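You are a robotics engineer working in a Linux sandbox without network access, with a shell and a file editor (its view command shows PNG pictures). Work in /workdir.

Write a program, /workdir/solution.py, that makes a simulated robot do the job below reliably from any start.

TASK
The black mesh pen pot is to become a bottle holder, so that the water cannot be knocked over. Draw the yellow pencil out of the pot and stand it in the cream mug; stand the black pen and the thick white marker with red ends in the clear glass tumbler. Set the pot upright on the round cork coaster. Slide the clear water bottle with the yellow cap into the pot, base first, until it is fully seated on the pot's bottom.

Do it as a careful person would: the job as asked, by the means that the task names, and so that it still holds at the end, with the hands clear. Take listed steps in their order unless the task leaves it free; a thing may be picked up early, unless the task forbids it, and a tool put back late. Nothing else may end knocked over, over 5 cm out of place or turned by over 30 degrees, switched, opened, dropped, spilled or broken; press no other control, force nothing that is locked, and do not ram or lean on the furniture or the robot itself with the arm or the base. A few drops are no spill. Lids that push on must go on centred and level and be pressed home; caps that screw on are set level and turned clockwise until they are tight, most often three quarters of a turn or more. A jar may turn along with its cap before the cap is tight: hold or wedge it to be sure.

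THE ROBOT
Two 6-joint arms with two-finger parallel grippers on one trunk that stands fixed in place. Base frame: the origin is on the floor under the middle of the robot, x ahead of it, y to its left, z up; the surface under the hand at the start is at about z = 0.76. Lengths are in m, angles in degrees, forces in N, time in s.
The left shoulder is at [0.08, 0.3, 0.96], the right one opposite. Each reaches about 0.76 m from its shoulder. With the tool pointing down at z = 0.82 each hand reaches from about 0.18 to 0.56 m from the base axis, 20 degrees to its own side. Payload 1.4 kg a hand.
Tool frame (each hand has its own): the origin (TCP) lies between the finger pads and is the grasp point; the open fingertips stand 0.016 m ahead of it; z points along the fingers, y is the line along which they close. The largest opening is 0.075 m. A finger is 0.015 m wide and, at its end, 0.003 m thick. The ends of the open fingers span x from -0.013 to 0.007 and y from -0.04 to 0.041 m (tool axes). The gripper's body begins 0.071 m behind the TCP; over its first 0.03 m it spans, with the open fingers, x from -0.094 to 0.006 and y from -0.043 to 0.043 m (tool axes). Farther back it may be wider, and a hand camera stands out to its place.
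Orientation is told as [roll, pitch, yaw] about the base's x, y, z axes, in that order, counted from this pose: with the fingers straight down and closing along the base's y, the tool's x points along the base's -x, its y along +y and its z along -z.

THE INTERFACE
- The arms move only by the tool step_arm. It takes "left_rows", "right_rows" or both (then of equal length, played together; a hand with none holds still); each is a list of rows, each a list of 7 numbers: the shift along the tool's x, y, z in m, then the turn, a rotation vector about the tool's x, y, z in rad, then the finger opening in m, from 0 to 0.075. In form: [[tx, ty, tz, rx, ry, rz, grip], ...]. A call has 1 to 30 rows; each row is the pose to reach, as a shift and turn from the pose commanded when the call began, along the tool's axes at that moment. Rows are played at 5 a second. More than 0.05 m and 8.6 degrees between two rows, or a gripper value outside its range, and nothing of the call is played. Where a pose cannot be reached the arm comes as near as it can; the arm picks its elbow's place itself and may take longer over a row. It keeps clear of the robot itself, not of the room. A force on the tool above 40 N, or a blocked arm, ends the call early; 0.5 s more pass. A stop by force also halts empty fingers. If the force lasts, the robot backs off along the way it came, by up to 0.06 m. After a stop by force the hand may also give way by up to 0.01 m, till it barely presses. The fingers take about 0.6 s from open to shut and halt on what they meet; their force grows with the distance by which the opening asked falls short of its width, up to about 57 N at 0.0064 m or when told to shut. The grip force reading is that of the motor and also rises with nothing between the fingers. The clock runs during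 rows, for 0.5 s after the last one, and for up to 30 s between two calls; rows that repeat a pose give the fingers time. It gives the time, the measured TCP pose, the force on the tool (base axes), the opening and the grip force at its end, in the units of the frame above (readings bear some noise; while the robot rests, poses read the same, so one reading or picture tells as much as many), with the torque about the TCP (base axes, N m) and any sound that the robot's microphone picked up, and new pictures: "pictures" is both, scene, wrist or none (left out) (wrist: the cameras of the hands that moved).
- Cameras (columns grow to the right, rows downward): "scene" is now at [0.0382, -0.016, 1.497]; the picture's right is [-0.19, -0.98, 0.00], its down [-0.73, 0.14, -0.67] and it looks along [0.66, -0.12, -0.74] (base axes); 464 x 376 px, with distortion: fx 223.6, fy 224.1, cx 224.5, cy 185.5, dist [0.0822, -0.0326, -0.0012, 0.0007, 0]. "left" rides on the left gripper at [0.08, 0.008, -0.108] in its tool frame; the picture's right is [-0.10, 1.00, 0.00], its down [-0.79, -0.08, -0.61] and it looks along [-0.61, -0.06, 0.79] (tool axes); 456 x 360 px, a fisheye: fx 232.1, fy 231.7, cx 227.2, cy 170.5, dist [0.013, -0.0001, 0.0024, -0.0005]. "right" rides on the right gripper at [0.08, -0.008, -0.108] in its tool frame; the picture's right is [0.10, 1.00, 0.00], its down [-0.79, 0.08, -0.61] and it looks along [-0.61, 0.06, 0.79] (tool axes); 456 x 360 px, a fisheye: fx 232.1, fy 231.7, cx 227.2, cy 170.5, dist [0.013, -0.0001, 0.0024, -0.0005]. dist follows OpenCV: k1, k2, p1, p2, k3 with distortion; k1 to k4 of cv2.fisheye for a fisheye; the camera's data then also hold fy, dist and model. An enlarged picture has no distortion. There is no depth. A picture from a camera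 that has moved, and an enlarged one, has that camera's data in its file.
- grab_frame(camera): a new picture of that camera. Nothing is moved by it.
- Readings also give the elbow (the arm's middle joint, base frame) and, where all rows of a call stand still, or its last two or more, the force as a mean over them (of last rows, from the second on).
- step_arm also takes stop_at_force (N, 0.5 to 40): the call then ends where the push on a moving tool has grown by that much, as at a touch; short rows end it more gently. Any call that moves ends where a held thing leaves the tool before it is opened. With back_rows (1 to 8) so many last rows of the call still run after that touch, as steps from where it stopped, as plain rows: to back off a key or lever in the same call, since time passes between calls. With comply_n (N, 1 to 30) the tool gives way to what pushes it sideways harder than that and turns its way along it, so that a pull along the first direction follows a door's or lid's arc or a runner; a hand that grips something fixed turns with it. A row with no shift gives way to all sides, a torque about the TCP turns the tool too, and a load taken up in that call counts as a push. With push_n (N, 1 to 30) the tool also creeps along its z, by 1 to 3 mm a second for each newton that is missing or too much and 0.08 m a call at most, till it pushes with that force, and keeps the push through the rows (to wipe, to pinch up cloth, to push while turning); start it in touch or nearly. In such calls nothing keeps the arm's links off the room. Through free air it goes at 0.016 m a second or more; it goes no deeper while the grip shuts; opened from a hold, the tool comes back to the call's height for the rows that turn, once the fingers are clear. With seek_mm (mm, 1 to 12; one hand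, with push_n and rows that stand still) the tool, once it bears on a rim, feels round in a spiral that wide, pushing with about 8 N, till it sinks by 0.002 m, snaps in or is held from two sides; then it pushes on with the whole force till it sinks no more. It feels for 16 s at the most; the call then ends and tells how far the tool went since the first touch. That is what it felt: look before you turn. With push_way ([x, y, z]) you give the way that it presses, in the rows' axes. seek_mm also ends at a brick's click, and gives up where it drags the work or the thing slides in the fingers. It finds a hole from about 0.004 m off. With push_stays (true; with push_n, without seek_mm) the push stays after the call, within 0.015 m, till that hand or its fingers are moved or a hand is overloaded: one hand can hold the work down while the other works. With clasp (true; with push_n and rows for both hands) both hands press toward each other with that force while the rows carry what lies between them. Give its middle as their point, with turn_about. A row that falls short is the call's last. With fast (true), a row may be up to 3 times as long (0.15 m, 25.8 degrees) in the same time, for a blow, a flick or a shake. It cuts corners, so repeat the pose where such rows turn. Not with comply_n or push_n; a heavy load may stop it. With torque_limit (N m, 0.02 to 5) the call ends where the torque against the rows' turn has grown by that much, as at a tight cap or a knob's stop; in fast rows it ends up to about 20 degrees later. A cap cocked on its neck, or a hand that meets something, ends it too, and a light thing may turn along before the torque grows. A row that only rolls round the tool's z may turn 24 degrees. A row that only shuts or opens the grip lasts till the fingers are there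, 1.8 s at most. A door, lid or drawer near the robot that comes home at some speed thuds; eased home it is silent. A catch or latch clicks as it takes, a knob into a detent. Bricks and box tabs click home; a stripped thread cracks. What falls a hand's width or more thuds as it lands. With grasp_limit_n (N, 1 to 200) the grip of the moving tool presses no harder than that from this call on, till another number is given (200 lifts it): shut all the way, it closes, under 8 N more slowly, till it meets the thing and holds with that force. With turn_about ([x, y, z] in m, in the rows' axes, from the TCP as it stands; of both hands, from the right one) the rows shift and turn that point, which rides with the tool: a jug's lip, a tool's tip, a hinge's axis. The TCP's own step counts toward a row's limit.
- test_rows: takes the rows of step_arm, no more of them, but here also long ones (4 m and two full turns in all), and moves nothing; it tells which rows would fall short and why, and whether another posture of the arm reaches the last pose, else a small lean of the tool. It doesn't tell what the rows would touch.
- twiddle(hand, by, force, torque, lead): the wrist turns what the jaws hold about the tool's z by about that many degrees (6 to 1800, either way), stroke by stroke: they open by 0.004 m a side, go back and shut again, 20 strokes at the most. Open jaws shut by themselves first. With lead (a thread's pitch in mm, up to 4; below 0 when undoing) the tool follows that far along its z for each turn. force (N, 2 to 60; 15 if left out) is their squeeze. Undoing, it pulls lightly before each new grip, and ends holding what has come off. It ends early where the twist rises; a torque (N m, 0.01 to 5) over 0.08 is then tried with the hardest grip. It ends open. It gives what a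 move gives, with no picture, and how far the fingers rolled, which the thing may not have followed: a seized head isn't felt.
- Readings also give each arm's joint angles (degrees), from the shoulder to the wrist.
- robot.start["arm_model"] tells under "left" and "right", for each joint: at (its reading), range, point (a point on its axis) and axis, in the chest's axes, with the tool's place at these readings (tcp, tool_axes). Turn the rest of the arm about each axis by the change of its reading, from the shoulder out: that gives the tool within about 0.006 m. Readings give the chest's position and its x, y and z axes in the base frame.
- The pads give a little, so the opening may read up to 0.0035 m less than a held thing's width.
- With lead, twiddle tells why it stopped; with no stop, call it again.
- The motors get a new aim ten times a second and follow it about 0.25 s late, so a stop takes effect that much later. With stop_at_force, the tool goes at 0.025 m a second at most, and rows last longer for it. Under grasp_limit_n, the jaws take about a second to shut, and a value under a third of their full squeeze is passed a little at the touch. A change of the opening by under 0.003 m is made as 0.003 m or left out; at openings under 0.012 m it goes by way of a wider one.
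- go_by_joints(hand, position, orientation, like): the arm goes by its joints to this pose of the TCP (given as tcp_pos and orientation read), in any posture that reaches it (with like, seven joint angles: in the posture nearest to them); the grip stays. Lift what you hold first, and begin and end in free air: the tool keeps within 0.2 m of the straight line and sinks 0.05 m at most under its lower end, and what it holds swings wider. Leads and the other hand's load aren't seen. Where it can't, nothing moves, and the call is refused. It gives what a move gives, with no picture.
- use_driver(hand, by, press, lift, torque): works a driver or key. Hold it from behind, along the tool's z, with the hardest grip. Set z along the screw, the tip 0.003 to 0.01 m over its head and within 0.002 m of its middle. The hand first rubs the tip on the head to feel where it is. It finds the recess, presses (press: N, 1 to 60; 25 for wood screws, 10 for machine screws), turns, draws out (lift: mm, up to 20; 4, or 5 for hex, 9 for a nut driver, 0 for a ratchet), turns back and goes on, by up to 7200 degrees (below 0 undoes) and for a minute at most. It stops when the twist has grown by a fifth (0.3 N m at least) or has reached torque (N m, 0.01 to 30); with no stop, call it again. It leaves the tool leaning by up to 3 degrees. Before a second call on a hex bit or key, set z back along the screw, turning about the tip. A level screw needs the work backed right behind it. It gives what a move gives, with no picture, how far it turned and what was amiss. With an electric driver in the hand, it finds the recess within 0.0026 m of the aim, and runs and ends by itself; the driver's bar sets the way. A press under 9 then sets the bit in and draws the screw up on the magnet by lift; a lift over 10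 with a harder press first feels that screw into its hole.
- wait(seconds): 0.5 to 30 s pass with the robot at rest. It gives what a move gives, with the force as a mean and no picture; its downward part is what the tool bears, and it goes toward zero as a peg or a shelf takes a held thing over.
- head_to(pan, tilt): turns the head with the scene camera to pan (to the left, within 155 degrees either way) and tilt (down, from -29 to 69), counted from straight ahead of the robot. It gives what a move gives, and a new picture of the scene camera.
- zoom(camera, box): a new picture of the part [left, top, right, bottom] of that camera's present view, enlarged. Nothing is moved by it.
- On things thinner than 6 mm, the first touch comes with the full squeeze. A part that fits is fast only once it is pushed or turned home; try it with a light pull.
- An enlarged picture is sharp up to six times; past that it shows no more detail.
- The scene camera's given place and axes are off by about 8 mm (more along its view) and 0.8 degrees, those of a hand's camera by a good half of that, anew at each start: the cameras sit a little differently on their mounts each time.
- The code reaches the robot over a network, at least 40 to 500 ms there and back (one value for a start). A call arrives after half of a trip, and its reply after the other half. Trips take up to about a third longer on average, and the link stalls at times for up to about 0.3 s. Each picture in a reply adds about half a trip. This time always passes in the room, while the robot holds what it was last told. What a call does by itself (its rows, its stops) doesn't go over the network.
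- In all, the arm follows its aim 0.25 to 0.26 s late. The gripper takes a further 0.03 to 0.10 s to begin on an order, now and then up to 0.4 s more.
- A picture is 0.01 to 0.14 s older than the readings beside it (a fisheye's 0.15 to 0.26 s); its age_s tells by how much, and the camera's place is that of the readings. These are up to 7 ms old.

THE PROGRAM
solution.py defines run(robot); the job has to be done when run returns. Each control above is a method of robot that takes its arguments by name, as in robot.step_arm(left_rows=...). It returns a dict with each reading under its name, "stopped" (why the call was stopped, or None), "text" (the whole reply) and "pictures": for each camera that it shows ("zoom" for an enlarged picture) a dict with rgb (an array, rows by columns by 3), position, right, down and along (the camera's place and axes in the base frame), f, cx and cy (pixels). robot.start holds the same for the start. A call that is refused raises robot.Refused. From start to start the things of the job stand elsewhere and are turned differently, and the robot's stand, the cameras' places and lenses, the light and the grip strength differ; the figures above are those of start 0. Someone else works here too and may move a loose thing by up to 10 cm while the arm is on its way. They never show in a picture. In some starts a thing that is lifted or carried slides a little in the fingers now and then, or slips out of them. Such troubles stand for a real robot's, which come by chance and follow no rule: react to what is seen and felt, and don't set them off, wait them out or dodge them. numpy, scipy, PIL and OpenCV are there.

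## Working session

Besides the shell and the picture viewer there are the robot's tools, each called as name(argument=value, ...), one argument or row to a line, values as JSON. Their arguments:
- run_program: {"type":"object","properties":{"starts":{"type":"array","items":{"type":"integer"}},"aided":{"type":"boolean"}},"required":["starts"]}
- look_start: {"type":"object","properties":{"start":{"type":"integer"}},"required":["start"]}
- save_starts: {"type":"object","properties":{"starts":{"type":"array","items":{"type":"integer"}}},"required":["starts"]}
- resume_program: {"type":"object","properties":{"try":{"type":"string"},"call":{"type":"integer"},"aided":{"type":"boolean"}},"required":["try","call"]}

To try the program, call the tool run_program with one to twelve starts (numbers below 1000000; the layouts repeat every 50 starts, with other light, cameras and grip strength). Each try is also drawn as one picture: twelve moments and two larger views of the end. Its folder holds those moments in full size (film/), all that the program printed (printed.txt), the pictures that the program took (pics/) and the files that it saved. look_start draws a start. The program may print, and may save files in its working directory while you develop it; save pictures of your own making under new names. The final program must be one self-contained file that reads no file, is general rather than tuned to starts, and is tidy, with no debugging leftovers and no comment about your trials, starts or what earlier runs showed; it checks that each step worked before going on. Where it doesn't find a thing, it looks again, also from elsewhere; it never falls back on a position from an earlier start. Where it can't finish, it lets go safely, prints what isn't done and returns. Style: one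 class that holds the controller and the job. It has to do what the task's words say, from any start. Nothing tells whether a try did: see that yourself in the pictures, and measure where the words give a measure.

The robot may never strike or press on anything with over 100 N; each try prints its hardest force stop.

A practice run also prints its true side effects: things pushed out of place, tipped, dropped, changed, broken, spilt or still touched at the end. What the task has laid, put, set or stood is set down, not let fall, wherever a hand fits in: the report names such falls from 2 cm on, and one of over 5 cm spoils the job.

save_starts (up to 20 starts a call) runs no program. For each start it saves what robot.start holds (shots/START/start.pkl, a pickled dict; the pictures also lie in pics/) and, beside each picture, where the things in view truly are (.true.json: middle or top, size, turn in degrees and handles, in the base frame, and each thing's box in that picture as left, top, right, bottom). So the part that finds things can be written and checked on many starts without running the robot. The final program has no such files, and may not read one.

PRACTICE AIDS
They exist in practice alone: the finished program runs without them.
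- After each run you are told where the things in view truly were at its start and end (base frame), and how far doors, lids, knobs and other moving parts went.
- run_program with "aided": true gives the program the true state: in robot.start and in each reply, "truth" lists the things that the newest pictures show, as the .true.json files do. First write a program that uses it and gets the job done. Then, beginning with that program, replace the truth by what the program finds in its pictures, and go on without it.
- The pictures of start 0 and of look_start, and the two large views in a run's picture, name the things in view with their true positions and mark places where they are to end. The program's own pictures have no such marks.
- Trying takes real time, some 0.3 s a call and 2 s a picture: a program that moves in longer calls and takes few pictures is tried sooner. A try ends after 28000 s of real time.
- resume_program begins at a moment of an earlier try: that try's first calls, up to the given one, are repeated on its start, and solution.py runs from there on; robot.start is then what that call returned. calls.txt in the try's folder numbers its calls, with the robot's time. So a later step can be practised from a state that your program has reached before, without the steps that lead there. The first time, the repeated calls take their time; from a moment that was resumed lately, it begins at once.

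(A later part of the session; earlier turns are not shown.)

```bash
cd /workdir && sed -n 1,420p src/d_job.py
```

```text
class BottleHolderJob:
    """Controls the robot and does the job."""

    def __init__(self, robot):
        self.robot = robot
        self.arms = {}
        for index, hand in enumerate(SIDES):
            self.arms[hand] = Record(
                chain=make_chain(robot.start['arm_model'][hand], robot.start['chest position']),
                faults=6 + len(FAULT_SPREAD) * index + np.arange(len(FAULT_SPREAD)),
                opening=OPEN, lead=np.zeros(6), drag=np.zeros(6), load=0.0, mount=None, learnt_at=None,
                held=None, in_hand=None, origin=None, refuges=[])
        self.take_readings(robot.start)
        for arm in self.arms.values():
            arm.command = arm.reading
        # The scene camera's error and both arms' faults, as a Kalman filter knows them.
        self.belief = np.zeros(6 + 2 * len(FAULT_SPREAD))
        self.doubt = np.diag(np.r_[SCENE_SPREAD, FAULT_SPREAD, FAULT_SPREAD] ** 2)
        self.desk = self.scene = None
        self.things = {}    # name: frame, for what has been seen and is not in a hand
        self.stowed = []    # the pens that have been seen in their places
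        self.last_held = {}     # name: where it last was in a hand
        self.failures = []  # the plans that went wrong
        self.chance = np.random.default_rng(0)
        self.calibrated = self.in_order = False     # in order: the hands are empty and all has just been seen

    # ------------------------------------------------------------ moving

    def take_readings(self, reply):
        for hand, arm in self.arms.items():
            spin = Rotation.from_euler('xyz', reply[f'{hand}_orientation'], degrees=True).as_matrix()
            arm.reading = pose(reply[f'{hand}_tcp_pos'], spin @ aim(0, 90))
            arm.joints = np.radians(reply[f'{hand}_joint angles'])[JOINTS]
            arm.gap = reply[f'{hand}_finger_gap']

    def fault_effects(self, hand, joints):
        arm = self.arms[hand]
        return fault_effects(arm.chain, joints, arm.load)

    def tool(self, hand):
        """Where the tool truly is."""
        arm = self.arms[hand]
        return nudged(arm.reading, self.belief[arm.faults] @ self.fault_effects(hand, arm.joints))

    def solve(self, hand, tools):
        """For true tool poses: the readings and joint angles that go with them, and the reach to spare."""
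        arm = self.arms[hand]
        joints, _ = inverse(arm.chain, tools)
        readings = nudged(tools, -self.belief[arm.faults] @ self.fault_effects(hand, joints))
        joints, miss = inverse(arm.chain, readings, joints)
        corners = forward(arm.chain, joints)[1][:, 1:4]
        slack = norm(np.diff(corners, axis=1)).sum(1) - norm(corners[:, 2] - corners[:, 0])
        return readings, joints, np.where(miss < 5e-4, slack - 0.006, -1)

    def play(self, hand, commands, **options):
        """Sends poses as rows. A call that is stopped is a setback."""
        arm = self.arms[hand]
        for first in range(0, len(commands), 30):
            part = commands[first:first + 30]
            steps = np.linalg.inv(arm.command) @ part
            rows = np.c_[pos(steps), turn_of(axes_of(steps)), np.full(len(part), arm.opening)]
            reply = self.robot.step_arm(**{f'{hand}_rows': rows.tolist()}, **options)
            self.take_readings(reply)
            name, arm.command = arm.held, part[-1]
            self.last_held[name] = pos(arm.reading)
            if arm.gap < 0.001:
                arm.held, arm.load = None, 0.0
            if reply['stopped']:    # the command became the measured pose, and a loaded arm has sunk below that
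                sag = trailing(arm.chain, arm.joints, arm.load, 0)
                sunk = (pos(arm.command) - pos(arm.reading))[2] / max(sag[2], 0.001) - 1
                arm.command = nudged(arm.reading, np.clip(sunk, 0, 1) * sag)
            if name and not arm.held:
                raise RuntimeError(f'the {name} slipped out of the fingers')
            if reply['stopped']:
                raise RuntimeError(f"the {hand} arm {reply['stopped']}")

    def follow(self, hand, waypoints, pace=0.03, unload=False):
        """Goes through true tool poses on straight lines, about pace m a row; may leave its load at the last."""
        arm, stops = self.arms[hand], [self.tool(hand), *waypoints]
        tools = np.concatenate([stops[0][None]] + [ease(a, b, pace) for a, b in zip(stops, stops[1:])])
        readings, joints, _ = self.solve(hand, tools)
        drag = [arm.drag]
        for step in np.diff(joints, axis=0):
            drag.append(np.clip(drag[-1] + step / 0.002, -1, 1))
        arm.drag, commands = drag[-1], [arm.command]
        for goal in nudged(readings, arm.lead + trailing(arm.chain, joints, arm.load, np.array(drag)))[1:]:
            commands += [*glide(commands[-1], goal, max(1.5 * pace, 0.008), 8)]
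        if unload:
            commands += [*glide(commands[-1], readings[-1], 0.012, 4)]
            arm.load = 0.0
        self.play(hand, np.array(commands[1:] + commands[-1:]))

    def lead_on(self, hand, goal, gains=(0.7, 0.7, 0.45, 0.7, 0.7, 0.7)):
        """Leads the command on by what the soft joints have left to go."""
        arm, most = self.arms[hand], np.repeat([0.025, 0.06], 3)
        arm.lead = np.clip(arm.lead + step_between(self.tool(hand), goal) * gains, -most, most)

    def settle(self, hand, goal, tolerance=0.0012):
        for _ in range(4):
            if norm(step_between(self.tool(hand), goal) * [1, 1, 0.5, 0.15, 0.15, 0.15]) < tolerance:
                return
            self.lead_on(hand, goal)
            self.follow(hand, [goal], 0.01)

    def lower(self, hand, goal):
        """Brings the held thing straight down in short moves, the shorter while it is off its line.

        Tells whether it got there; it gives up where the thing comes to rest on the way.
        """
        arm, lead, stalls = self.arms[hand], self.arms[hand].lead, 0
        aimed = height = (pos(self.tool(hand)) - pos(goal))[2]
        while aimed > 0.001:
            off = norm((pos(self.tool(hand) @ arm.in_hand) - pos(goal @ arm.in_hand))[:2])
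            aimed = max(aimed - np.interp(off, (0.001, 0.003), (0.012, 0.003)), height - 0.015, 0)
            self.follow(hand, [shifted(goal, aimed * UP)], 0.004)
            self.lead_on(hand, shifted(goal, aimed * UP))
            before, height = height, (pos(self.tool(hand)) - pos(goal))[2]
            stalls = stalls + 1 if height > max(aimed + 0.008, before - 0.002) else 0
            if stalls == 3:
                arm.lead = lead
                return False
        return True

    def set_fingers(self, hand, opening, force=30):
        arm = self.arms[hand]
        arm.opening = opening
        self.play(hand, np.array([arm.command] * 3), grasp_limit_n=force)

    # ------------------------------------------------------------ planning

    def parts(self, hand):
        arm = self.arms[hand]
        return arm_parts(arm.chain, arm.joints, self.tool(hand), arm.gap)

    def gaps(self, hand, tools, opening, load=None, apart=()):
        """For tool poses: the gap to the table or the other hand, and to each thing; -1 where out of reach.

        load: spheres of a held thing in the tool frame, which may touch the table and the things in apart.
        """
        flat = tools.reshape(-1, 4, 4)
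        _, joints, spare = self.solve(hand, flat)
        reachable = spare > 0
        gaps = np.full((len(flat), len(self.things) + 1), -1.0)
        if reachable.any():
            flat = flat[reachable]
            bare = loaded = np.concatenate(arm_parts(self.arms[hand].chain, joints[reachable], flat, opening), 1)
            if load is not None:
                held = np.concatenate([carry(flat, load[:, :3]), np.tile(load[:, 3:], (len(flat), 1, 1))], -1)
                loaded = np.concatenate([bare, held], 1)
            lowest = bare if apart else loaded
            partner = carry(self.tool(OTHER[hand]), PARTNER_MIDDLES)
            room = np.minimum(lowest[..., 2] - TABLE, norm(lowest[..., None, :3] - partner).min(-1) - 0.1)
            gaps[reachable] = np.transpose(
                [(room - lowest[..., 3]).min(1)]
                + [thing_gap(KINDS[name], frame, bare if name in apart else loaded)
                   for name, frame in self.things.items()])
        return gaps.reshape(*tools.shape[:-2], -1)

    def crowding(self, gaps, room=0.012):
        """The cost of coming near things along a way (the last axis but one); pens yield to a nudge."""
        least, firm = gaps.min(-2), np.array([True] + [name not in PENS for name in self.things])
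        allowed = np.where(firm, -0.0005, -0.004)
        cost = (np.maximum(room - least, 0) / 0.004) ** 2
        cost += np.where(firm, 40, 15) * np.exp(-np.maximum(least, 0) / 0.003)
        return cost.sum(-1) + 1e3 * (least < allowed).any(-1) + 1e5 * (least.min(-1) < -0.5)

    def load_of(self, name, in_hand):
        spheres = thing_spheres(KINDS[name])
        return np.c_[carry(in_hand, spheres[:, :3]), spheres[:, 3]]

    def route(self, hand, start, goal):
        """The cheapest of some ways between two poses, over and around the things."""
        arm = self.arms[hand]
        load = self.load_of(arm.held, arm.in_hand) if arm.held else None

        def raised(tool, level, back):
            inward = unit((arm.chain.points[0] - pos(tool)) * [1, 1, 0])
            return shifted(tool, max(level - pos(tool)[2], 0) * UP + back * inward)
        ways = [[goal]]
        middle = nudged(start, step_between(start, goal) / 2)
        for level, back in grid((0, 0.95, 0.99, 1.03, 1.07, 1.11), (0, 0.05, 0.11)):
            ways += [[raised(start, level, back), raised(goal, level, back), goal],
                     [raised(start, level, back), goal], [raised(goal, level, back), goal],
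                     [raised(middle, level, back), goal], [raised(middle, level, -back), goal]]
        tracks = [np.concatenate([glide(a, b, 0.015, 6) for a, b in zip([start] + way, way)]) for way in ways]
        gaps = self.gaps(hand, np.concatenate([start[None]] + tracks), max(arm.gap, arm.opening), load)
        gaps = gaps[1:] + np.clip(0.004 - gaps[0], 0, 0.03) * (gaps[0] > -0.5)
        costs = [self.crowding(gap, 0.02) + self.crowding(gap[:, None], 0.03).clip(0, 60).sum() / 20 + 0.3 * len(gap)
                 for gap in np.split(gaps, np.cumsum([len(track) for track in tracks])[:-1])]
        if min(costs) > 1e3:
            raise RuntimeError(f'no free way for the {hand} arm')
        return ways[int(np.argmin(costs))]

    def travel(self, hand, goal):
        arm = self.arms[hand]
        arm.lead = arm.lead / 2
        pace = (0.015 if arm.load > 2 else 0.02) if arm.held else 0.035
        self.follow(hand, self.route(hand, self.tool(hand), goal), pace)

    def strain(self, hand, name, tools):
        """The cost of holding a thing at tool poses: with the arm stretched, or far behind its command."""
        readings, joints, spare = self.solve(hand, tools)
        weight = KINDS[name].weight
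        behind = norm(pos(readings) - pos(tools) + trailing(self.arms[hand].chain, joints, weight, 0)[:, :3])
        return (1e5 * (spare <= 0) + weight * (np.maximum(0.04 - spare, 0) / 0.015) ** 2
                + (np.maximum(behind - 0.044, 0) / 0.005) ** 2)

    def ways_round(self, hand, name, frames, grips):
        """Tool poses for each grip, turned round the axis of each frame, with their indices and awkwardness."""
        which, grip, spin = grid(range(len(frames)), range(len(grips)), range(0, 360, 8)).T
        tools = frames[which] @ pose(np.zeros(3), turn(np.outer(np.radians(spin), UP))) @ grips[grip]
        outward = unit((pos(tools) - self.arms[hand].chain.points[0]) * [1, 1, 0])
        sideways = np.degrees(np.arcsin((axes_of(tools)[..., 2] * np.cross(UP, outward)).sum(-1)))
        widest = 80 if name == 'bottle' else 55     # a wrist that is bent sideways sags less
        lying = tilt_of(axes_of(frames)[which, :, 2]) > 60
        keep = (np.abs(sideways) < widest) & (lying | ((axes_of(tools)[..., 2] * outward).sum(-1) > -0.1))
        return tools[keep], which[keep], grip[keep], (sideways[keep] / 25) ** 2

    def stand_off(self, tools):
        """The poses from which a thing is approached, and to which the hand withdraws."""
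        return shifted(tools, 0.035 * (UP - axes_of(tools)[..., 2]))

    def approach_gaps(self, hand, tools, opening):
        step = pos(self.stand_off(tools)) - pos(tools)
        return self.gaps(hand, np.stack([shifted(tools, share * step) for share in (0, 0.15, 0.4, 1)], 1), opening)

    def opening_for(self, name):
        """The opening with which a thing is approached and left: narrow for two pens that share a holder."""
        holders = {self.holder_of(other) for other in ('pen', 'marker')}
        close = name in ('pen', 'marker') and (len(holders) == 1 or name not in self.things)
        return width_of(name) + (0.013 if close else 0.022)

    def depth_in(self, holder):
        """How far a thing has to rise to be well clear of what it stands in."""
        return 0.03 if holder not in HOLDERS else length_of(holder) - floor_of(holder) + 0.024

    def way_out(self, name):
        """The shift that draws a thing clear of its holder, between its own axis and the vertical."""
        holder = self.holder_of(name)
        way = UP + axes_of(self.things[name])[:, 2] * (holder is not None)
        return self.depth_in(holder) * way / way[2]

    def seats(self, hand, name, holder):
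        """The frames in which a thing may be left in or on a holder (None: the table), and their costs."""
        if holder is None:
            steps = grid((0, 0.05, 0.1), (-0.1, -0.05, 0, 0.05, 0.1), [0])
            feet = (pos(self.arms[hand].origin) + steps) * [1, 1, 0] + TABLE * UP
            lying = upright(feet + 0.02 * UP, heading(180))
            return lying if name in PENS else upright(feet), 300 * norm(steps)
        floor = pos(self.things[holder]) + floor_of(holder) * UP
        if name not in PENS:
            return upright(floor)[None], np.zeros(1)
        lean, way = grid((8, 14, 20), range(0, 360, 45)).T
        depth, slope = length_of(holder) - floor_of(holder), np.tan(np.radians(lean))
        out = KINDS[holder].bore / 1000 - radius_of(name) - 0.003 - depth * slope
        return (upright(floor + out[:, None] * heading(way) + 0.003 * UP, unit(slope[:, None] * heading(way) + UP)),
                (lean - 8) / 3)

    def placings(self, hand, name, holder, grips):
        """Tool poses that set a thing down, the grip that each goes with, and their costs."""
        seats, dislike = self.seats(hand, name, holder)
        tools, seat, grip, cost = self.ways_round(hand, name, seats, grips)
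        rise = self.depth_in(holder) * UP
        cost += dislike[seat] + self.strain(hand, name, shifted(tools, rise))
        tools, grip, cost = tools[cost < 1e5], grip[cost < 1e5], cost[cost < 1e5]
        for index in set(grip):
            mine = np.flatnonzero(grip == index)
            way = np.stack([shifted(tools[mine], share * rise) for share in (0, 0.15, 0.5, 1)], 1)
            load = self.load_of(name, np.linalg.inv(grips[index]))
            down = self.gaps(hand, way, width_of(name), load, (holder, GOALS.get(holder)))
            away = self.gaps(hand, way, self.opening_for(name))
            cost[mine] += self.crowding(np.concatenate([down, away], 1), 0.02)
        return tools, grip, cost

    def plan_pick(self, name, holder):
        """The best hand and grip to take a thing, such that it can also be set down."""
        best = Record(cost=np.inf)
        grips, dislike = grips_for(name, lying=not self.holder_of(name))
        failures = [plan for plan in self.failures if plan.name == name]
        for plan in failures:
            dislike[plan.grip] += 10
        for hand in SIDES:
            arm = self.arms[hand]
            arm.origin = self.things.pop(name)
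            _, grip, cost = self.placings(hand, name, holder, grips)
            self.things[name] = arm.origin
            later = np.array([cost[grip == index].min(initial=1e5) for index in range(len(grips))])
            plan = self.plan_grasp(hand, name, grips, dislike + later + 8 * sum(old.hand == hand for old in failures))
            best = plan if plan.cost < best.cost else best
        return best

    def plan_grasp(self, hand, name, grips, extra, like=None, loyalty=0):
        """The best tool pose on a thing, with an extra cost for each grip and for turning away from like."""
        tools, _, grip, cost = self.ways_round(hand, name, self.things[name][None], grips)
        cost += extra[grip] + self.strain(hand, name, shifted(tools, self.way_out(name)))
        shut = self.gaps(hand, tools[:, None], width_of(name))
        shut[..., 1 + list(self.things).index(name)] = 1
        cost += self.crowding(np.concatenate([self.approach_gaps(hand, tools, self.opening_for(name)), shut], 1))
        if like is not None:
            cost += loyalty * np.minimum(norm(step_between(like, tools)[:, 3:]), 1)
        best = cost.argmin()
        return Record(name=name, hand=hand, tool=tools[best], cost=cost[best], grips=grips, extra=extra,
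                      grip=grip[best])

    # ------------------------------------------------------------ looking

    def facing(self, hand, point, place, widest=38):
        """The tool pose at a place from which its camera faces a point, turned by at most widest degrees."""
        sight = unit(point - place + [0.09, -0.06 * SIDES[hand], 0])
        return pose(place, aim(np.clip(azimuth_of(sight), -widest, widest), np.clip(tilt_of(sight) - 76, 26, 60)))

    def watch(self, hand, point, post=POSTS[0]):
        """Takes a hand out of the way, with its camera facing a point."""
        self.travel(hand, self.facing(hand, point, post * [1, SIDES[hand], 1]))

    def learn(self, hand, view, reach):
        """Finds a hand camera's true place by the table's grain, and from that the arm's faults."""
        arm = self.arms[hand]
        effects, reading = self.fault_effects(hand, arm.joints), arm.reading
        view.pose = self.tool(hand) @ arm.mount
        match = register(self.desk, view, reach)
        if match is None:
            return False
        local = arm.faults[:6]
        fade = np.ones(len(self.belief))
        fade[local] = 0 if arm.learnt_at is None else np.exp(-norm(arm.joints - arm.learnt_at) / 0.6)
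        belief, doubt = self.belief * fade, self.doubt * np.outer(fade, fade)
        doubt[local, local] += (1 - 0.95 * fade[local] ** 2) * FAULT_SPREAD[:6] ** 2

        def predict(step):
            state = belief + step
            camera = nudged(reading, state[arm.faults] @ effects) @ arm.mount
            return project(view, on_table(nudged(self.scene.pose, state[:6]), match[0]), camera)
        step, doubt = fit_pixels(predict, match[1], match[2], doubt)
        if step[local] @ (step[local] / FAULT_SPREAD[:6] ** 2) > 60:
            return False
        self.belief, self.doubt, arm.learnt_at = belief + step, doubt, arm.joints
        self.desk.view.pose = nudged(self.scene.pose, self.belief[:6])
        return True

    def scene_mosaic(self):
        (f, _), (cx, cy), (height, width) = self.scene.focal, self.scene.centre, self.scene.rgb.shape[:2]
        half = 0.28 * f * np.array([1, height / width])
        middles = grid((cx - 0.5 * f, cx, cx + 0.5 * f), (cy - 0.24 * f, cy + 0.18 * f))
        return mosaic([self.enlarged('scene', middle, half) for middle in middles])

    def enlarged(self, camera, middle, half):
        box = [int(n) for n in (*(middle - half), *(middle + half))]
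        return make_view(self.robot.zoom(camera=camera, box=box)['pictures']['zoom'])

    def calibrate(self):
        """Shows both hand cameras the table from some poses, and works out where cameras and tools truly are."""
        shots = {hand: [] for hand in SIDES}
        for hand, side in SIDES.items():
            back = shifted(self.tool(hand), [-0.02, 0, 0])
            self.follow(hand, [back, pose([min(pos(back)[0], 0.44), 0.3 * side, 1.02], aim(0, 75))], 0.02)
        for x, y, z, azimuth, dip in CALIBRATION_POSES:
            for hand, side in SIDES.items():
                self.follow(hand, [pose([x, y * side, z], aim(azimuth * side, dip))], 0.035)
                view = make_view(self.robot.grab_frame(camera=hand)['pictures'][hand])
                shots[hand].append((view, self.arms[hand].reading, self.arms[hand].joints))
        reply = self.robot.head_to(pan=0, tilt=52)
        self.scene = make_view(reply['pictures']['scene'])
        self.desk = make_desk(self.scene_mosaic())
        for hand, arm in self.arms.items():
            views = [make_view(self.robot.start['pictures'][hand])] + [shot[0] for shot in shots[hand]]
            arm.mount = fit_mount(views, np.linalg.inv(shots[hand][0][1]) @ views[1].pose)
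        for index in np.roll(range(len(CALIBRATION_POSES)), 1):
            for hand, arm in self.arms.items():
                view, arm.reading, arm.joints = shots[hand][index]
                self.learn(hand, view, 36 if arm.learnt_at is None else 16)
        self.take_readings(reply)
        if any(arm.learnt_at is None for arm in self.arms.values()):
            raise RuntimeError("a hand's camera could not be matched to the table")
        self.doubt[:6], self.doubt[:, :6] = 0, 0
        self.calibrated = True

    def close_up(self, camera, point, radius):
        """An enlarged view of the room round a point, or None if the camera does not face it."""
        if camera == 'scene':
            given, true = self.scene.pose, self.desk.view.pose
            whole = Record(**{**vars(self.scene), 'pose': true})
        else:
            arm = self.arms[camera]
            whole = make_view(self.robot.grab_frame(camera=camera)['pictures'][camera])
            given = whole.pose
            if norm(arm.joints - arm.learnt_at) > 0.01:
                self.learn(camera, whole, 8)
            true = whole.pose = self.tool(camera) @ arm.mount
        size, distance = np.array(whole.rgb.shape[1::-1]), norm(point - pos(true))
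        half = np.clip(whole.focal[0] * np.arctan(radius / distance), size[0] / 12, size[1] / 2.6)
        middle = project(whole, point)
        if np.any(np.abs(middle - size / 2) > size / 2 + half / 2):
            return None
        view = self.enlarged(camera, np.clip(middle, half, size - half - 1), half)
        view.pose = true @ np.linalg.inv(given) @ view.pose
        hide(view, self.parts('left') + self.parts('right'), distance + 0.02)
        return view

    def look(self, point, radius=0.13):
        views = [self.close_up(camera, point, radius) for camera in (*SIDES, 'scene')]
        return [view for view in views if view is not None]

    def look_from_side(self, hand, point):
        """A further view of a point, from as far round it as the hand can get; the hand comes back from there."""
        for ahead in (0.11, 0.07, 0.03, -0.01, -0.05, -0.09):
            tool = self.facing(hand, point, np.r_[point[:2] + [ahead, 0.25 * SIDES[hand]], 1.02], 55)
            if self.gaps(hand, tool, OPEN).min() > 0.025 and self.solve(hand, tool[None])[2] > 0.012:
                view = self.attempt(lambda: self.travel(hand, tool)) and self.close_up(hand, point, 0.14)
                self.watch(hand, point)
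                return [view] if view else []
        return []

    def holder_of(self, name):
        """What a thing stands in or on, if anything."""
        frame = self.things.get(name)
        if frame is None or tilt_of(axes_of(frame)[:, 2]) > 60:
            return None
```

```bash
cd /workdir && sed -n 420,830p src/d_job.py
```

```text
            return None
        for holder in HOLDERS if name in PENS else {'pot': ['coaster'], 'bottle': ['pot']}.get(name, []):
            if holder in self.things and norm((pos(frame) - pos(self.things[holder]))[:2]) < radius_of(holder):
                return holder
        return None

    def unblocked(self, name, views, frame):
        """The views, less what the plainer upright things hide of a thing that is thought to be at a frame."""
        plainer = STANDING[1:STANDING.index(name)] if name in STANDING else ()
        if name not in self.things and frame is not None and name in STANDING:
            plainer = ('bottle', 'mug')
        blockers = [outline_of(other, self.things[other]) for other in plainer
                    if other in self.things and other != 'coaster']

        def in_front(part, view):
            distance = np.inf if frame is None else norm((pos(frame) - pos(view.pose))[:2])
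            return norm((part[0, :3] - pos(view.pose))[:2]) < distance + 0.09
        return [veiled(view, name, [part for part in blockers if in_front(part, view)]) for view in views]

    def find_standing(self, name, views, spots):
        """The best place for an upright thing among spots on the table, or on what it is to stand on."""
        base = GOALS.get(name)
        rivals = [other for other in STANDING[:STANDING.index(name)]
                  if other in self.things and name not in ('coaster', GOALS.get(other))]

        def place(spots):
            feet, penalty = np.c_[spots, np.full(len(spots), TABLE)], np.zeros(len(spots))
            if base in self.things:
                on_base = norm(spots - pos(self.things[base])[:2]) < radius_of(base)
                feet[on_base, 2] = pos(self.things[base])[2] + floor_of(base)
            for other in rivals:
                apart = norm(spots - pos(self.things[other])[:2])
                penalty += 9 * (apart < radius_of(name) + radius_of(other) - 0.015)
            return pose(feet), penalty
        rough = best_fit(name, views, place, spots, 2)
        return best_fit(name, views, place, square(pos(rough.frame), 0.004, 0.0004), 0)

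    def find_inside(self, name, holder, views):
        """The best place for a pen that stands in a holder."""
        floor = pos(self.things[holder]) + floor_of(holder) * UP
        depth, room = length_of(holder) - floor_of(holder), KINDS[holder].bore / 1000 - radius_of(name)

        def place(guesses):
            foot, rim = guesses[:, :3], np.c_[guesses[:, 3:], np.full(len(guesses), depth)]
            penalty = (100 * np.maximum(norm(foot[:, :2]) - room - 0.004, 0) + 0.05 * (foot[:, 2] / 0.002) ** 2
                       + 100 * np.maximum(norm(rim[:, :2]) - room - 0.003, 0))
            return upright(floor + foot, unit(rim - foot)), penalty
        guesses = np.random.default_rng(0).uniform(-1, 1, (20000, 5)) * [room, room, 0.002, room, room] * 1.05
        return best_fit(name, views, place, guesses[place(guesses)[1] < 0.05], 10)

    def find_lying(self, name, views):
        """The best place for a pen that lies on the table, near where it was last held."""
        middle = self.last_held[name] * [1, 1, 0] + (TABLE + radius_of(name)) * UP

        def place(guesses):
            axes = aim(guesses[:, 2], 0)
            return pose(middle + guesses * [1, 1, 0] - length_of(name) / 2 * axes[..., 2], axes), 0
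        guesses = np.random.default_rng(0).uniform(-1, 1, (150000, 3)) * [0.22, 0.22, 180]
        return best_fit(name, views, place, guesses, 16)

    def find_held(self, hand, views):
        """Measures how a thing sits in the fingers, where it may have slid or swung."""
        arm, tool = self.arms[hand], self.tool(hand)
        spread = np.array([0.009, 0.0015, 0.009, 0.025, 0.1, 0.025])

        def place(steps):
            return (tool @ pose(steps[:, :3], turn(steps[:, 3:])) @ arm.in_hand,
                    0.03 * np.log1p((steps / spread) ** 2).sum(1))
        noise = np.random.default_rng(0).standard_normal((9000, 6)) * spread
        fit = best_fit(arm.held, self.unblocked(arm.held, views, tool @ arm.in_hand), place,
                       noise * np.repeat([0.3, 1, 2], 3000)[:, None], 14, 0.5 if arm.held in PENS else 0.41)
        if fit.quality >= 0.8:
            arm.in_hand = np.linalg.inv(tool) @ fit.frame
        return fit.quality >= 0.8

    def compare_with_pot(self, hand, views):
        """Corrects the held bottle's place by how far beside the pot each view shows it, whatever that view's error."""
        arm, pot = self.arms[hand], self.things['pot']
        bottle, sides, offsets = self.tool(hand) @ arm.in_hand, [*0.17 * np.eye(3)], [0, 0, 0]
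        for view in views:
            side = unit(np.cross(UP, pos(pot) - pos(view.pose)))
            offset = (sideways('bottle', veiled(view, 'bottle', []), bottle, side, np.linspace(-0.036, 0.036, 13))
                      - sideways('pot', veiled(view, 'pot', [outline_of('bottle', bottle)]), pot, side))
            if np.isfinite(offset):
                sides, offsets = sides + [side], offsets + [offset]
        shift = np.linalg.lstsq(sides, offsets, rcond=None)[0]
        arm.in_hand = np.linalg.inv(self.tool(hand)) @ shifted(bottle, shift)

    def update_standing(self, name, views, spots):
        """Finds an upright thing again; less evidence will do where it was last seen. Tells if it was found."""
        before = self.things.get(name)
        views = self.unblocked(name, views, before)
        fit = self.find_standing(name, views, spots)
        if before is not None and norm(pos(fit.frame) - pos(before)) > 0.01:
            stay = self.find_standing(name, views, square(pos(before), 0.006, 0.002))
            near = norm(pos(fit.frame) - pos(before)) < 0.03
            if fit.quality < max(1, stay.quality + (0 if near else 0.4)):
                fit = stay
        found = fit.quality >= (0.55 if before is not None and norm(pos(fit.frame) - pos(before)) < 0.012 else 1)
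        if found:
            for other in PENS:
                if self.holder_of(other) == name:
                    self.things[other] = shifted(self.things[other], pos(fit.frame) - pos(before))
            self.things[name] = fit.frame
        return found

    def update_pen(self, name, views, holders):
        """Finds a pen again in one of some holders (None: on the table); less evidence will do where it was."""
        views, best = self.unblocked(name, views, None), 1
        before = [self.holder_of(name)] if name in self.things else []
        for holder in holders:
            fit = self.find_inside(name, holder, views) if holder else self.find_lying(name, views)
            merit = fit.quality + 0.45 * (holder in before)
            if merit > best:
                best, self.things[name] = merit, fit.frame
        return best > 1

    def find_anywhere(self, name, views):
        """Looks for a thing wherever it can be. Tells if it was found, or is a pen known to be in its place."""
        if name not in PENS:
            table = grid(np.arange(0.28, 0.92, 0.0025), np.arange(-0.5, 0.55, 0.0025))
            return self.update_standing(name, views, table)
        if self.holder_of(name) == GOALS[name]:
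            return self.update_pen(name, views, [GOALS[name]]) or name in self.stowed
        holders = [GOALS[name]] if self.holder_of('bottle') else [GOALS[name], 'pot']
        holders = [holder for holder in holders if holder in self.things]
        return self.update_pen(name, views, holders + [None] * (name in self.last_held))

    def take_stock(self):
        """With the hands out of the way, finds all things afresh; for those it misses it looks from elsewhere."""
        middle = np.array([0.55, 0.05, 0.82])
        for hand in SIDES:
            self.watch(hand, middle)
        views = [self.scene_mosaic()]
        views[0].pose = self.desk.view.pose
        hide(views[0], self.parts('left') + self.parts('right'), 1.0)
        missing = [name for name in STANDING if not self.find_anywhere(name, views) and name != 'stand'] + [*PENS]
        for index, post in enumerate(POSTS):
            for hand in SIDES:
                if index:
                    self.watch(hand, middle, post + self.chance.uniform(-1, 1, 3) * [0.03, 0.03, 0.01])
                views += filter(None, [self.close_up(hand, middle + [0, 0.07, 0.03], 0.24)])
            missing = [name for name in missing if not self.find_anywhere(name, views)]
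            if 'coaster' in missing and self.holder_of('pot'):
                missing.remove('coaster')
            if not missing:
                break
        for name in missing:
            self.things.pop(name, None)
        self.stowed = [name for name in PENS if self.holder_of(name) == GOALS[name]]
        for name in ('coaster', 'pot', 'bottle'):
            if name in self.things and self.holder_of('pot'):
                self.update_standing(name, views, square(pos(self.things[name]), 0.015, 0.0025))
        for hand in SIDES if index else ():
            self.watch(hand, middle)

    def check_round(self, name, height, radius=0.14, more_views=()):
        """Looks closely at a thing and updates all near it. Gives the views, and whether the thing was found."""
        holder = self.holder_of(name) if name in PENS else name
        point = carry(self.things[name], height * UP)[0]
        views, found = [*self.look(point, radius), *more_views], {}
        for other in STANDING[1:]:
            if other in self.things and (other == holder or norm((pos(self.things[other]) - point)[:2]) < 0.16):
                found[other] = self.update_standing(other, views, square(pos(self.things[other]), 0.115, 0.0025))
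        for other in PENS:
            if other == name or holder and self.holder_of(other) == holder:
                found[other] = self.update_pen(other, views, [holder])
        return views, found[name]

    def has_risen(self, holder):
        """Whether a holder has come along with what is being drawn out of it."""
        stood, waist = self.things[holder], np.r_[length_of(holder) / 2 * UP, 1]
        views = self.unblocked(holder, self.look((stood @ waist)[:3]), stood)
        steps = np.random.default_rng(0).standard_normal((8000, 6)) * [0.012, 0.012, 0.025, 0.12, 0.12, 0]
        fit = best_fit(holder, views, lambda some: (nudged(stood, some), 0.5 * np.abs(some[:, 2])),
                       steps * np.repeat([0.2, 1], 4000)[:, None], 8)
        return fit.quality > 0.8 and ((fit.frame - stood) @ waist)[2] > 0.014

    # ------------------------------------------------------------ the job

    def line_up(self, plan):
        """Brings the open hand before a thing, following it if it was moved. Gives the plan that then holds."""
        name, hand = plan.name, plan.hand
        for attempt in range(6):
            start = self.stand_off(plan.tool)
            self.travel(hand, start)
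            self.settle(hand, start, 0.003)
            if not (self.check_round(name, 0.1)[1] or self.check_round(name, 0.1, 0.26)[1]):
                raise RuntimeError(f'the {name} is not where it was')
            plan = self.plan_grasp(hand, name, plan.grips, plan.extra, plan.tool, 10 + 60 * attempt)
            if plan.cost > 1e3:
                raise RuntimeError(f'there is no room to take the {name}')
            change = step_between(start, self.stand_off(plan.tool))
            if norm(change[:3]) < 0.015 and norm(change[3:]) < 0.3:
                return plan
        raise RuntimeError(f'the {name} does not stay in place')

    def pick(self, plan):
        name, hand, arm = plan.name, plan.hand, self.arms[plan.hand]
        self.watch(OTHER[hand], pos(self.things[name]) + 0.08 * UP)
        self.set_fingers(hand, self.opening_for(name))
        plan = self.line_up(plan)
        self.failures.append(plan)      # till it has worked
        start = self.stand_off(plan.tool)
        halfway = nudged(start, 0.4 * step_between(start, plan.tool))
        self.follow(hand, [start, halfway], 0.008)
        self.settle(hand, halfway, 0.0015)
        self.follow(hand, [plan.tool], 0.006)
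        self.settle(hand, plan.tool, 0.002)
        self.set_fingers(hand, 0.0)
        if abs(arm.gap - width_of(name)) > 0.004 + 0.07 * width_of(name):
            self.set_fingers(hand, self.opening_for(name))
            self.follow(hand, [start], 0.008)
            raise RuntimeError(f'the fingers missed the {name}')
        way_out, source = self.way_out(name), self.holder_of(name)
        arm.refuges = [holder for holder in (source, GOALS[name]) if holder in self.things]
        arm.origin = self.things.pop(name)
        arm.in_hand = np.linalg.inv(self.tool(hand)) @ arm.origin
        if name != 'pot':
            arm.in_hand[1, 3] -= (arm.in_hand @ [0, 0, pos(plan.grips[plan.grip])[2], 1])[1]
        arm.held, arm.load = name, KINDS[name].weight
        if source in HOLDERS:
            self.follow(hand, [shifted(plan.tool, 0.4 * way_out)], 0.008)
            if self.has_risen(source):
                self.follow(hand, [plan.tool], 0.006)
                self.set_down(hand, plan.tool)
                raise RuntimeError(f'the {source} came along with the {name}')
        self.follow(hand, [shifted(plan.tool, way_out)], 0.01)
        self.settle(hand, shifted(plan.tool, way_out), 0.004)

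    def plan_place(self, hand, holder):
        arm = self.arms[hand]
        tools, _, cost = self.placings(hand, arm.held, holder, np.linalg.inv(arm.in_hand)[None])
        if len(cost):
            change = step_between(self.tool(hand), shifted(tools, self.depth_in(holder) * UP))
            cost += 3 * norm(change[:, 3:]) + 30 * norm(change[:, :3])
        if cost.min(initial=1e5) > 1e3:
            raise RuntimeError(f'there is no room to set the {arm.held} down')
        return tools[cost.argmin()]

    def hover(self, hand, holder):
        """Lines the held thing up over its holder, following that if it was moved. Gives the pose to set it down."""
        name, rise, trusted = self.arms[hand].held, self.depth_in(holder) * UP, False
        goal = self.plan_place(hand, holder)
        for _ in range(6):
            above = shifted(goal, rise)
            self.travel(hand, above)
            self.settle(hand, above, 0.003)
            side = self.look_from_side(OTHER[hand], pos(self.things[holder]) + 0.13 * UP) if name == 'bottle' else []
            views, found = self.check_round(holder, 0.08 if name == 'pot' else 0.13, more_views=side)
            if self.find_held(hand, views) and found and name == 'bottle':
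                self.compare_with_pot(hand, views)
            if not (found or trusted):
                inward = unit((self.arms[hand].chain.points[0] - pos(above)) * [1, 1, 0])
                self.travel(hand, shifted(above, 0.09 * inward + 0.07 * (UP + [0, SIDES[hand], 0])))
                trusted = self.check_round(holder, 0.08, 0.24)[1]
                if not trusted:
                    raise RuntimeError(f'the {holder} is not where it was')
            if name == 'bottle' and not self.holder_of('pot'):
                raise RuntimeError('the pot has left the coaster')
            goal = self.plan_place(hand, holder)
            change = step_between(self.tool(hand), shifted(goal, rise))
            if norm(change[:3]) < 0.015 and norm(change[3:]) < 0.2:
                return goal
        raise RuntimeError(f'the {name} could not be lined up with the {holder}')

    def place(self, hand, holder):
        """Puts the held thing in or on its holder; where it catches on the rim, it tries again a little aside."""
        arm, name = self.arms[hand], self.arms[hand].held
        self.watch(OTHER[hand], pos(self.things[holder]) + 0.14 * UP)
        for aside in ASIDE:
            goal = shifted(self.hover(hand, holder), aside)
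            above = shifted(goal, self.depth_in(holder) * UP)
            self.follow(hand, [above], 0.006)
            self.settle(hand, above, 0.002)
            if self.lower(hand, shifted(goal, 0.012 * UP)):
                views, _ = self.check_round(holder, 0.07)
                if holder != 'mug':     # the mug hides what is in it
                    self.find_held(hand, views)
                gap = self.way_to_floor(hand, holder)
                if norm(gap[:2]) < (0.03 if name in PENS else 0.012) and -0.04 < gap[2] < 0.005:
                    return self.set_down(hand, shifted(self.tool(hand), gap if name == 'pot' else gap * UP))
            self.follow(hand, [above], 0.007)
        raise RuntimeError(f'the {name} does not go into its place')

    def way_to_floor(self, hand, holder):
        """The shift from the foot of the held thing to the middle of a holder's floor."""
        return pos(self.things[holder]) + floor_of(holder) * UP - pos(self.tool(hand) @ self.arms[hand].in_hand)

    def set_down(self, hand, goal):
        """Lowers the held thing till its support bears it, and lets go."""
        arm, share = self.arms[hand], self.arms[hand].load / 4
        self.lower(hand, shifted(goal, 0.006 * UP))
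        height = 1.0
        for _ in range(8):
            before, height = height, pos(self.tool(hand))[2] - pos(goal)[2]
            if arm.load < 0.01 and (before - height < 0.001 or height < -0.003):
                break
            arm.load = max(arm.load - share, 0)
            self.follow(hand, [shifted(goal, (min(height, 0) - 0.002) * UP)], 0.003)
            self.lead_on(hand, goal, (0.6, 0.6, 0, 0, 0, 0))
        self.let_go(hand)

    def let_go(self, hand):
        """Takes all strain off the arm, opens the fingers and rises."""
        arm, name = self.arms[hand], self.arms[hand].held
        arm.lead, arm.drag, arm.load = np.zeros(6), np.zeros(6), 0.0
        self.play(hand, glide(arm.command, arm.reading, 0.004, 1))
        self.things[name], arm.held = self.tool(hand) @ arm.in_hand, None
        self.set_fingers(hand, self.opening_for(name))
        self.follow(hand, [shifted(self.tool(hand), 0.05 * UP)], 0.008)

    def put_aside(self, hand):
        """Sets the held thing down in one go: a bottle that is partly in the pot there, else on the table."""
        arm, tool = self.arms[hand], self.tool(hand)
        over = 'pot' in self.things and norm((pos(tool) - pos(self.things['pot']))[:2]) < radius_of('pot')
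        if arm.held == 'bottle' and over and self.way_to_floor(hand, 'pot')[2] > -0.078:
            goal = shifted(tool, self.way_to_floor(hand, 'pot') * UP)
            self.follow(hand, [goal], 0.008, unload=True)
        else:
            clear, goal = shifted(tool, 0.03 * UP), self.plan_place(hand, None)
            way = self.route(hand, clear, shifted(goal, self.depth_in(None) * UP))
            self.follow(hand, [clear, *way, shifted(goal, 0.01 * UP), goal], 0.03, unload=True)
        if (pos(self.tool(hand)) - pos(goal))[2] > 0.02:
            arm.load = KINDS[arm.held].weight
            if 'pot' in self.things:
                self.check_round('pot', 0.05, 0.2)
            raise RuntimeError(f'the {arm.held} does not come down')
        self.let_go(hand)

    def free_hands(self):
        """Stands a held pen in the next holder that is left to try; puts any other held thing aside."""
        for hand, arm in self.arms.items():
            if arm.held in PENS and arm.refuges:
                self.place(hand, arm.refuges.pop(0))
            elif arm.held:
                self.put_aside(hand)

    def is_done(self, name, holder):
        if self.holder_of(name) != holder or name != 'pot':
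            return self.holder_of(name) == holder
        inside = ['pot', 'bottle'] if self.holder_of('bottle') else ['pot']
        middle = np.mean([pos(self.things[other]) for other in inside], 0)
        return norm((middle - pos(self.things[holder]))[:2]) < (0.017 if 'bottle' in inside else 0.01)

    def undone(self):
        steps = [{name: holder for name, holder in step.items() if not self.is_done(name, holder)} for step in STEPS]
        return [step for step in steps if step]

    def do(self, step):
        """Moves one thing of a step to its place; a bottle in the pot first makes way."""
        missing = [name for name in (*step, *step.values()) if name not in self.things]
        step = {name: holder for name, holder in step.items() if name in self.things and holder in self.things}
        if not step:
            self.things = {name: self.things[name] for name in self.stowed}
            raise RuntimeError(f'the {missing[0]} was not found')
        if 'pot' in step and self.holder_of('bottle'):
            step = {'bottle': None}
        plan = min((self.plan_pick(name, holder) for name, holder in step.items()), key=lambda plan: plan.cost)
        if plan.cost > 1e3:
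            raise RuntimeError(f'there is no way to move the {plan.name}')
        self.pick(plan)
        if step[plan.name]:
            self.place(plan.hand, step[plan.name])
        else:
            self.put_aside(plan.hand)
        self.failures.pop()

    def attempt(self, action):
        """Tells whether an action went through, and says why if not."""
        try:
            action()
        except (RuntimeError, self.robot.Refused) as setback:
            print(f'Setback: {setback}.')
            return False
        return True

    def advance(self):
        """Does the next thing that is to be done, and looks at what came of it."""
        if not self.calibrated:
            self.calibrate()
        if not self.in_order:
            self.free_hands()
            self.take_stock()
        self.in_order = False
        if self.undone():
            self.do(self.undone()[0])
            self.take_stock()
        self.in_order = True

    def run(self):
        for _ in range(MOST_ROUNDS):
            if self.attempt(self.advance) and not self.undone():
                print('The job is done.')
                return
        if self.calibrated:
            any(self.attempt(self.free_hands) for _ in range(3))
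            self.attempt(self.take_stock)
        for step in self.undone():
            for name, holder in step.items():
                print(f'Not done: the {name} is not in its place at the {holder}.')


def run(robot):
    BottleHolderJob(robot).run()
```

```bash
cd /workdir && cat src/z_dev.py; cat build.sh; cat dev/t70.py; cat dev/ed.py
```

```text
# ---- development logging
import pickle, time, traceback
np.set_printoptions(precision=1, suppress=True, linewidth=220)
RESUME = None
DEV = open('dev.txt', 'w')
def dprint(*a): print(*a, file=DEV, flush=True)
TRUE_NAMES = {'pen pot': 'pot', 'marker pen': 'marker', 'water bottle': 'bottle'}
_print = print
def print(*a, **k):
    _print(*a, **k)
    if 'file' not in k: _print('PRINT', *a, file=DEV, flush=True)
def mmdeg(s): return np.r_[s[:3] * 1000, np.degrees(s[3:])]
class Spy:
    def __init__(s, r): s.r = r; s.start = r.start; s.Refused = r.Refused; s.n = 0; s.busy = (); s.truth = {}; s.t = 0; s.note(r.start); s.calls = []
    def note(s, rep):
        s.t = rep.get('t', s.t)
        for a in rep.get('truth') or []:
            n = TRUE_NAMES.get(a['name'], a['name'])
            if n == 'lid': s.truth['lid'] = a
            if n in KINDS and 'size' in a and (n != 'pen' or abs(a['size'][0] - 0.142) < 0.0015 and a['size'][1] > 0.0105 and ('pen' in s.truth or a['centre'][2] > 0.8)) and not (n == 'pen' and a['centre'][0] > 0.7 and a['centre'][1] > 0.3):
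                if n in s.truth and n not in s.busy and norm(np.subtract(a['centre'], s.truth[n]['centre'])) > 0.006:
                    dprint('   TRUE move', n, np.subtract(a['centre'], s.truth[n]['centre']) * 1000, 'tilt', a['tilt'], 'call', s.n)
                s.truth[n] = a
    def __getattr__(s, k):
        def f(**kw):
            rep = getattr(s.r, k)(**kw); s.n += 1; s.note(rep)
            s.calls.append((k, kw, {a: b for a, b in rep.items() if a not in ('pictures', 'truth')}))
            if k == 'step_arm' and ('short' in rep['text'] or rep['stopped'] or 'sound' in rep['text'].lower() or 'heard' in rep['text'].lower()): dprint('   TEXT', s.n, ' '.join(l for l in rep['text'].split('\n') if not l.startswith(('left_', 'right_', 'chest', 'head')))[:400])
            return rep
        return f
def run(robot):
    spy = Spy(robot); log = []; t0 = time.time()
    if RESUME:
        L = pickle.load(open('/workdir/runs/%s/log.pkl' % RESUME[0], 'rb')); spy.start = {**L['start'], **robot.start}
    job = BottleHolderJob(spy)
    if RESUME:
        job.belief, job.doubt, job.desk, job.calibrated = L['belief'], L['doubt'], make_desk(L['desk']), True
        job.scene = make_view(robot.grab_frame(camera='scene')['pictures']['scene'])
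        job.things = dict([e for e in L['log'] if e.call <= RESUME[1]][-1].things)
        for h, a in job.arms.items():
            m = [m for m in L['moves'] if m[0] == h and m[6] <= RESUME[1]][-1]
            a.mount, a.command, a.learnt_at, a.opening = L['mounts'][h], m[1], a.joints + 0.02, L['calls'][m[6] - 1][1][h + '_rows'][-1][6]
    def wrap(name, after):
        g = getattr(job, name)
        def f(*a, **k):
            r = g(*a, **k); after(r, *a); return r
        setattr(job, name, f)
    def say(*a): dprint('[%d %.0f/%.0fs]' % (spy.n, spy.t, time.time() - t0), *a)
    def desc(F): return '%s tilt %.0f' % ((pos(F) - TABLE * UP) * 1000, tilt_of(axes_of(F)[:, 2]))
    def tdesc(T): return '%s az %.0f dip %.0f' % (pos(T) * 1000, azimuth_of(axes_of(T)[:, 2]), tilt_of(axes_of(T)[:, 2]) - 90)
    def keep(tag, name, views, extra=None):
        log.append(Record(tag=tag, name=name, call=spy.n, things=dict(job.things), truth=dict(spy.truth), extra=extra, views=[id(v.rgb) for v in views]))
        for v in views: store.setdefault(id(v.rgb), Record(**{**vars(getattr(v, 'base', v)), 'tones': None}))
    store = {}; last = {}
    g_learn = job.learn
    def learn(h, v, reach):
        a = job.tool(h); ok = g_learn(h, v, reach); say('  learn', h, ok, mmdeg(step_between(a, job.tool(h)))); return ok
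    job.learn = learn
    wrap('find_standing', lambda r, n, V, s: (say('  stand', n, desc(r.frame), 'q %.2f' % r.quality, len(V), len(s)), keep('standing', n, V, (r.frame, r.quality))))
    wrap('find_inside', lambda r, n, h, V: (say('  inside', n, h, desc(r.frame), 'q %.2f' % r.quality, len(V)), keep('inside', n, V, ((r.frame, r.quality), h))))
    wrap('find_lying', lambda r, n, V: (say('  lying', n, (r.frame @ [0, 0, length_of(n) / 2, 1])[:3] * 1000, 'az %.0f' % azimuth_of(axes_of(r.frame)[:, 2]), 'q %.2f' % r.quality, len(V), {k: spy.truth.get(n, {}).get(k) for k in ('centre', 'yaw', 'tilt')}), keep('inside', n, V, ((r.frame, r.quality), None))))
    wrap('update_standing', lambda r, n, *a: r or say('  MISS', n))
    wrap('update_pen', lambda r, n, *a: r or say('  MISS', n))
    wrap('has_risen', lambda r, h: r and say('RISEN', h))
    wrap('lower', lambda r, h, g: say('  lower' if r else 'STALL', mmdeg(step_between(g, job.tool(h))), 'lead', mmdeg(job.arms[h].lead)))
    wrap('let_go', lambda r, h: say('SET DOWN'))
    g_held = job.find_held
    def held(h, V):
        arm = job.arms[h]; a = arm.in_hand; r = g_held(h, V); say('  held', arm.held, 'q %.2f' % quality(arm.held, [veiled(v, arm.held, []) for v in V], job.tool(h) @ arm.in_hand), 'change', mmdeg(step_between(a, arm.in_hand)), desc(job.tool(h) @ arm.in_hand)); keep('held', arm.held, V, (job.tool(h), a, arm.in_hand)); return r
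    job.find_held = held
    wrap('plan_grasp', lambda r, *a: say(' plan', r.name, r.hand, 'cost %.1f' % r.cost, tdesc(r.tool)))
    wrap('plan_place', lambda r, *a: say(' plan place', a, tdesc(r)))
    wrap('settle', lambda r, h, goal, *a: say('  settle', mmdeg(step_between(goal, job.tool(h))), 'lead', mmdeg(job.arms[h].lead)))
    def fingers(r, h, o, *a):
        say(' fingers', h, o, 'gap', job.arms[h].gap)
    wrap('set_fingers', fingers)
    g_pick = job.pick
    def pick(plan): spy.busy = (plan.name,); say('PICK', plan.name, plan.hand); g_pick(plan); say('LIFTED gap', job.arms[plan.hand].gap)
    job.pick = pick
    def truth(n):
        a = spy.truth.get(n); return '' if a is None else 'true %s z %s' % (np.array(a['centre']) * 1000 - [0, 0, 760], a.get('foot_top_z'))
    g_fit = job.find_held
    def held2(h, V): r = g_fit(h, V); n = job.arms[h].held; say('     centre', (job.tool(h) @ job.arms[h].in_hand @ [0, 0, length_of(n) / 2, 1])[:3] * 1000 - [0, 0, 760], truth(n)); return r
    job.find_held = held2
    g_unb = job.unblocked
    def unb(n, V, F):
        W = g_unb(n, V, F)
        for v, w in zip(V, W): w.base = v
        return W
    job.unblocked = unb
    def stock(r): spy.busy = (); say('STOCK', job.undone())
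    wrap('take_stock', stock)
    g_play = job.play; moves = []
    def play(h, c, **k):
        arm = job.arms[h]
        try: g_play(h, c, **k)
        finally: moves.append((h, c[-1], arm.reading, arm.joints, arm.held, arm.gap, spy.n, job.tool(h), dict(spy.truth)))
    job.play = play
    if 'inject' in globals(): inject(job, say)
    try: job.run()
    except Exception: dprint(traceback.format_exc()); print('EXC', traceback.format_exc().strip().split('\n')[-1])
    say('END')
    for v in store.values(): v.tones = None
    pickle.dump(dict(log=log, views=store, moves=moves, calls=spy.calls, start={k: v for k, v in robot.start.items() if k != 'pictures'}, desk=job.desk and job.desk.view, belief=job.belief, doubt=job.doubt, mounts={h: getattr(a, 'mount', None) for h, a in job.arms.items()}), open('log.pkl', 'wb'))
#!/bin/bash
cd /workdir
cat src/0_head.py src/a_geo.py src/b_cam.py src/c_find.py src/d_job.py > dev/core.py
if [ "$1" = final ]; then cp dev/core.py solution.py; else cat dev/core.py src/z_dev.py > solution.py; fi
python3 -c "import ast;ast.parse(open('solution.py').read())"; wc -l dev/core.py
if [ -n "$2" ]; then sed -i "s/^RESUME = None/RESUME = ('$1', $2)/" solution.py; fi
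import sys,pickle,glob,time; sys.path.insert(0,'dev')
from core import *
np.set_printoptions(precision=1,suppress=True,linewidth=200)
print(grips_for('pencil',True)[0][::3,:3,3]*1000)
for r in sorted(glob.glob(sys.argv[1])):
    L=pickle.load(open(r+'/log.pkl','rb'))
    e=[e for e in L['log'] if e.tag=='inside'][-1]
    job=BottleHolderJob.__new__(BottleHolderJob); job.things=dict(e.things); V=[L['views'][i] for i in e.views]; out=[]
    t=time.time()
    for n in PENS:
        job.last_held={n:pos(job.things[GOALS[n]])}
        f=job.find_lying(n,job.unblocked(n,V,None)); out.append('%s %.2f %s'%(n,f.quality,(f.frame@[0,0,0.07,1])[:2]*1000))
    print(r[5:],*out,'%.0fs'%(time.time()-t),flush=True)
def sub(f,*pairs):
    p='/workdir/src/'+f; s=open(p).read()
    for a,b in zip(pairs[::2],pairs[1::2]):
        assert s.count(a)==1,(s.count(a),a)
        s=s.replace(a,b)
    open(p,'w').write(s)
def swap(f,name,new):
    "replace a whole def (method or function)"
    import re
    p='/workdir/src/'+f; s=open(p).read()
    m=re.search(r'^( {4}|)def %s\(.*?(?=\n\n+(?:\1| {0,4})(?:def |# ---|class |[A-Z]+[, ])|\Z)'%name,s,re.S|re.M); assert m,name
    ind=len(m.group(1)); L=s[m.start():].split('\n'); n=1
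    while n<len(L) and (not L[n].strip() or len(L[n])-len(L[n].lstrip())>ind): n+=1
    while not L[n-1].strip(): n-=1
    open(p,'w').write(s[:m.start()]+'\n'.join([new.strip('\n')]+L[n:]))
```

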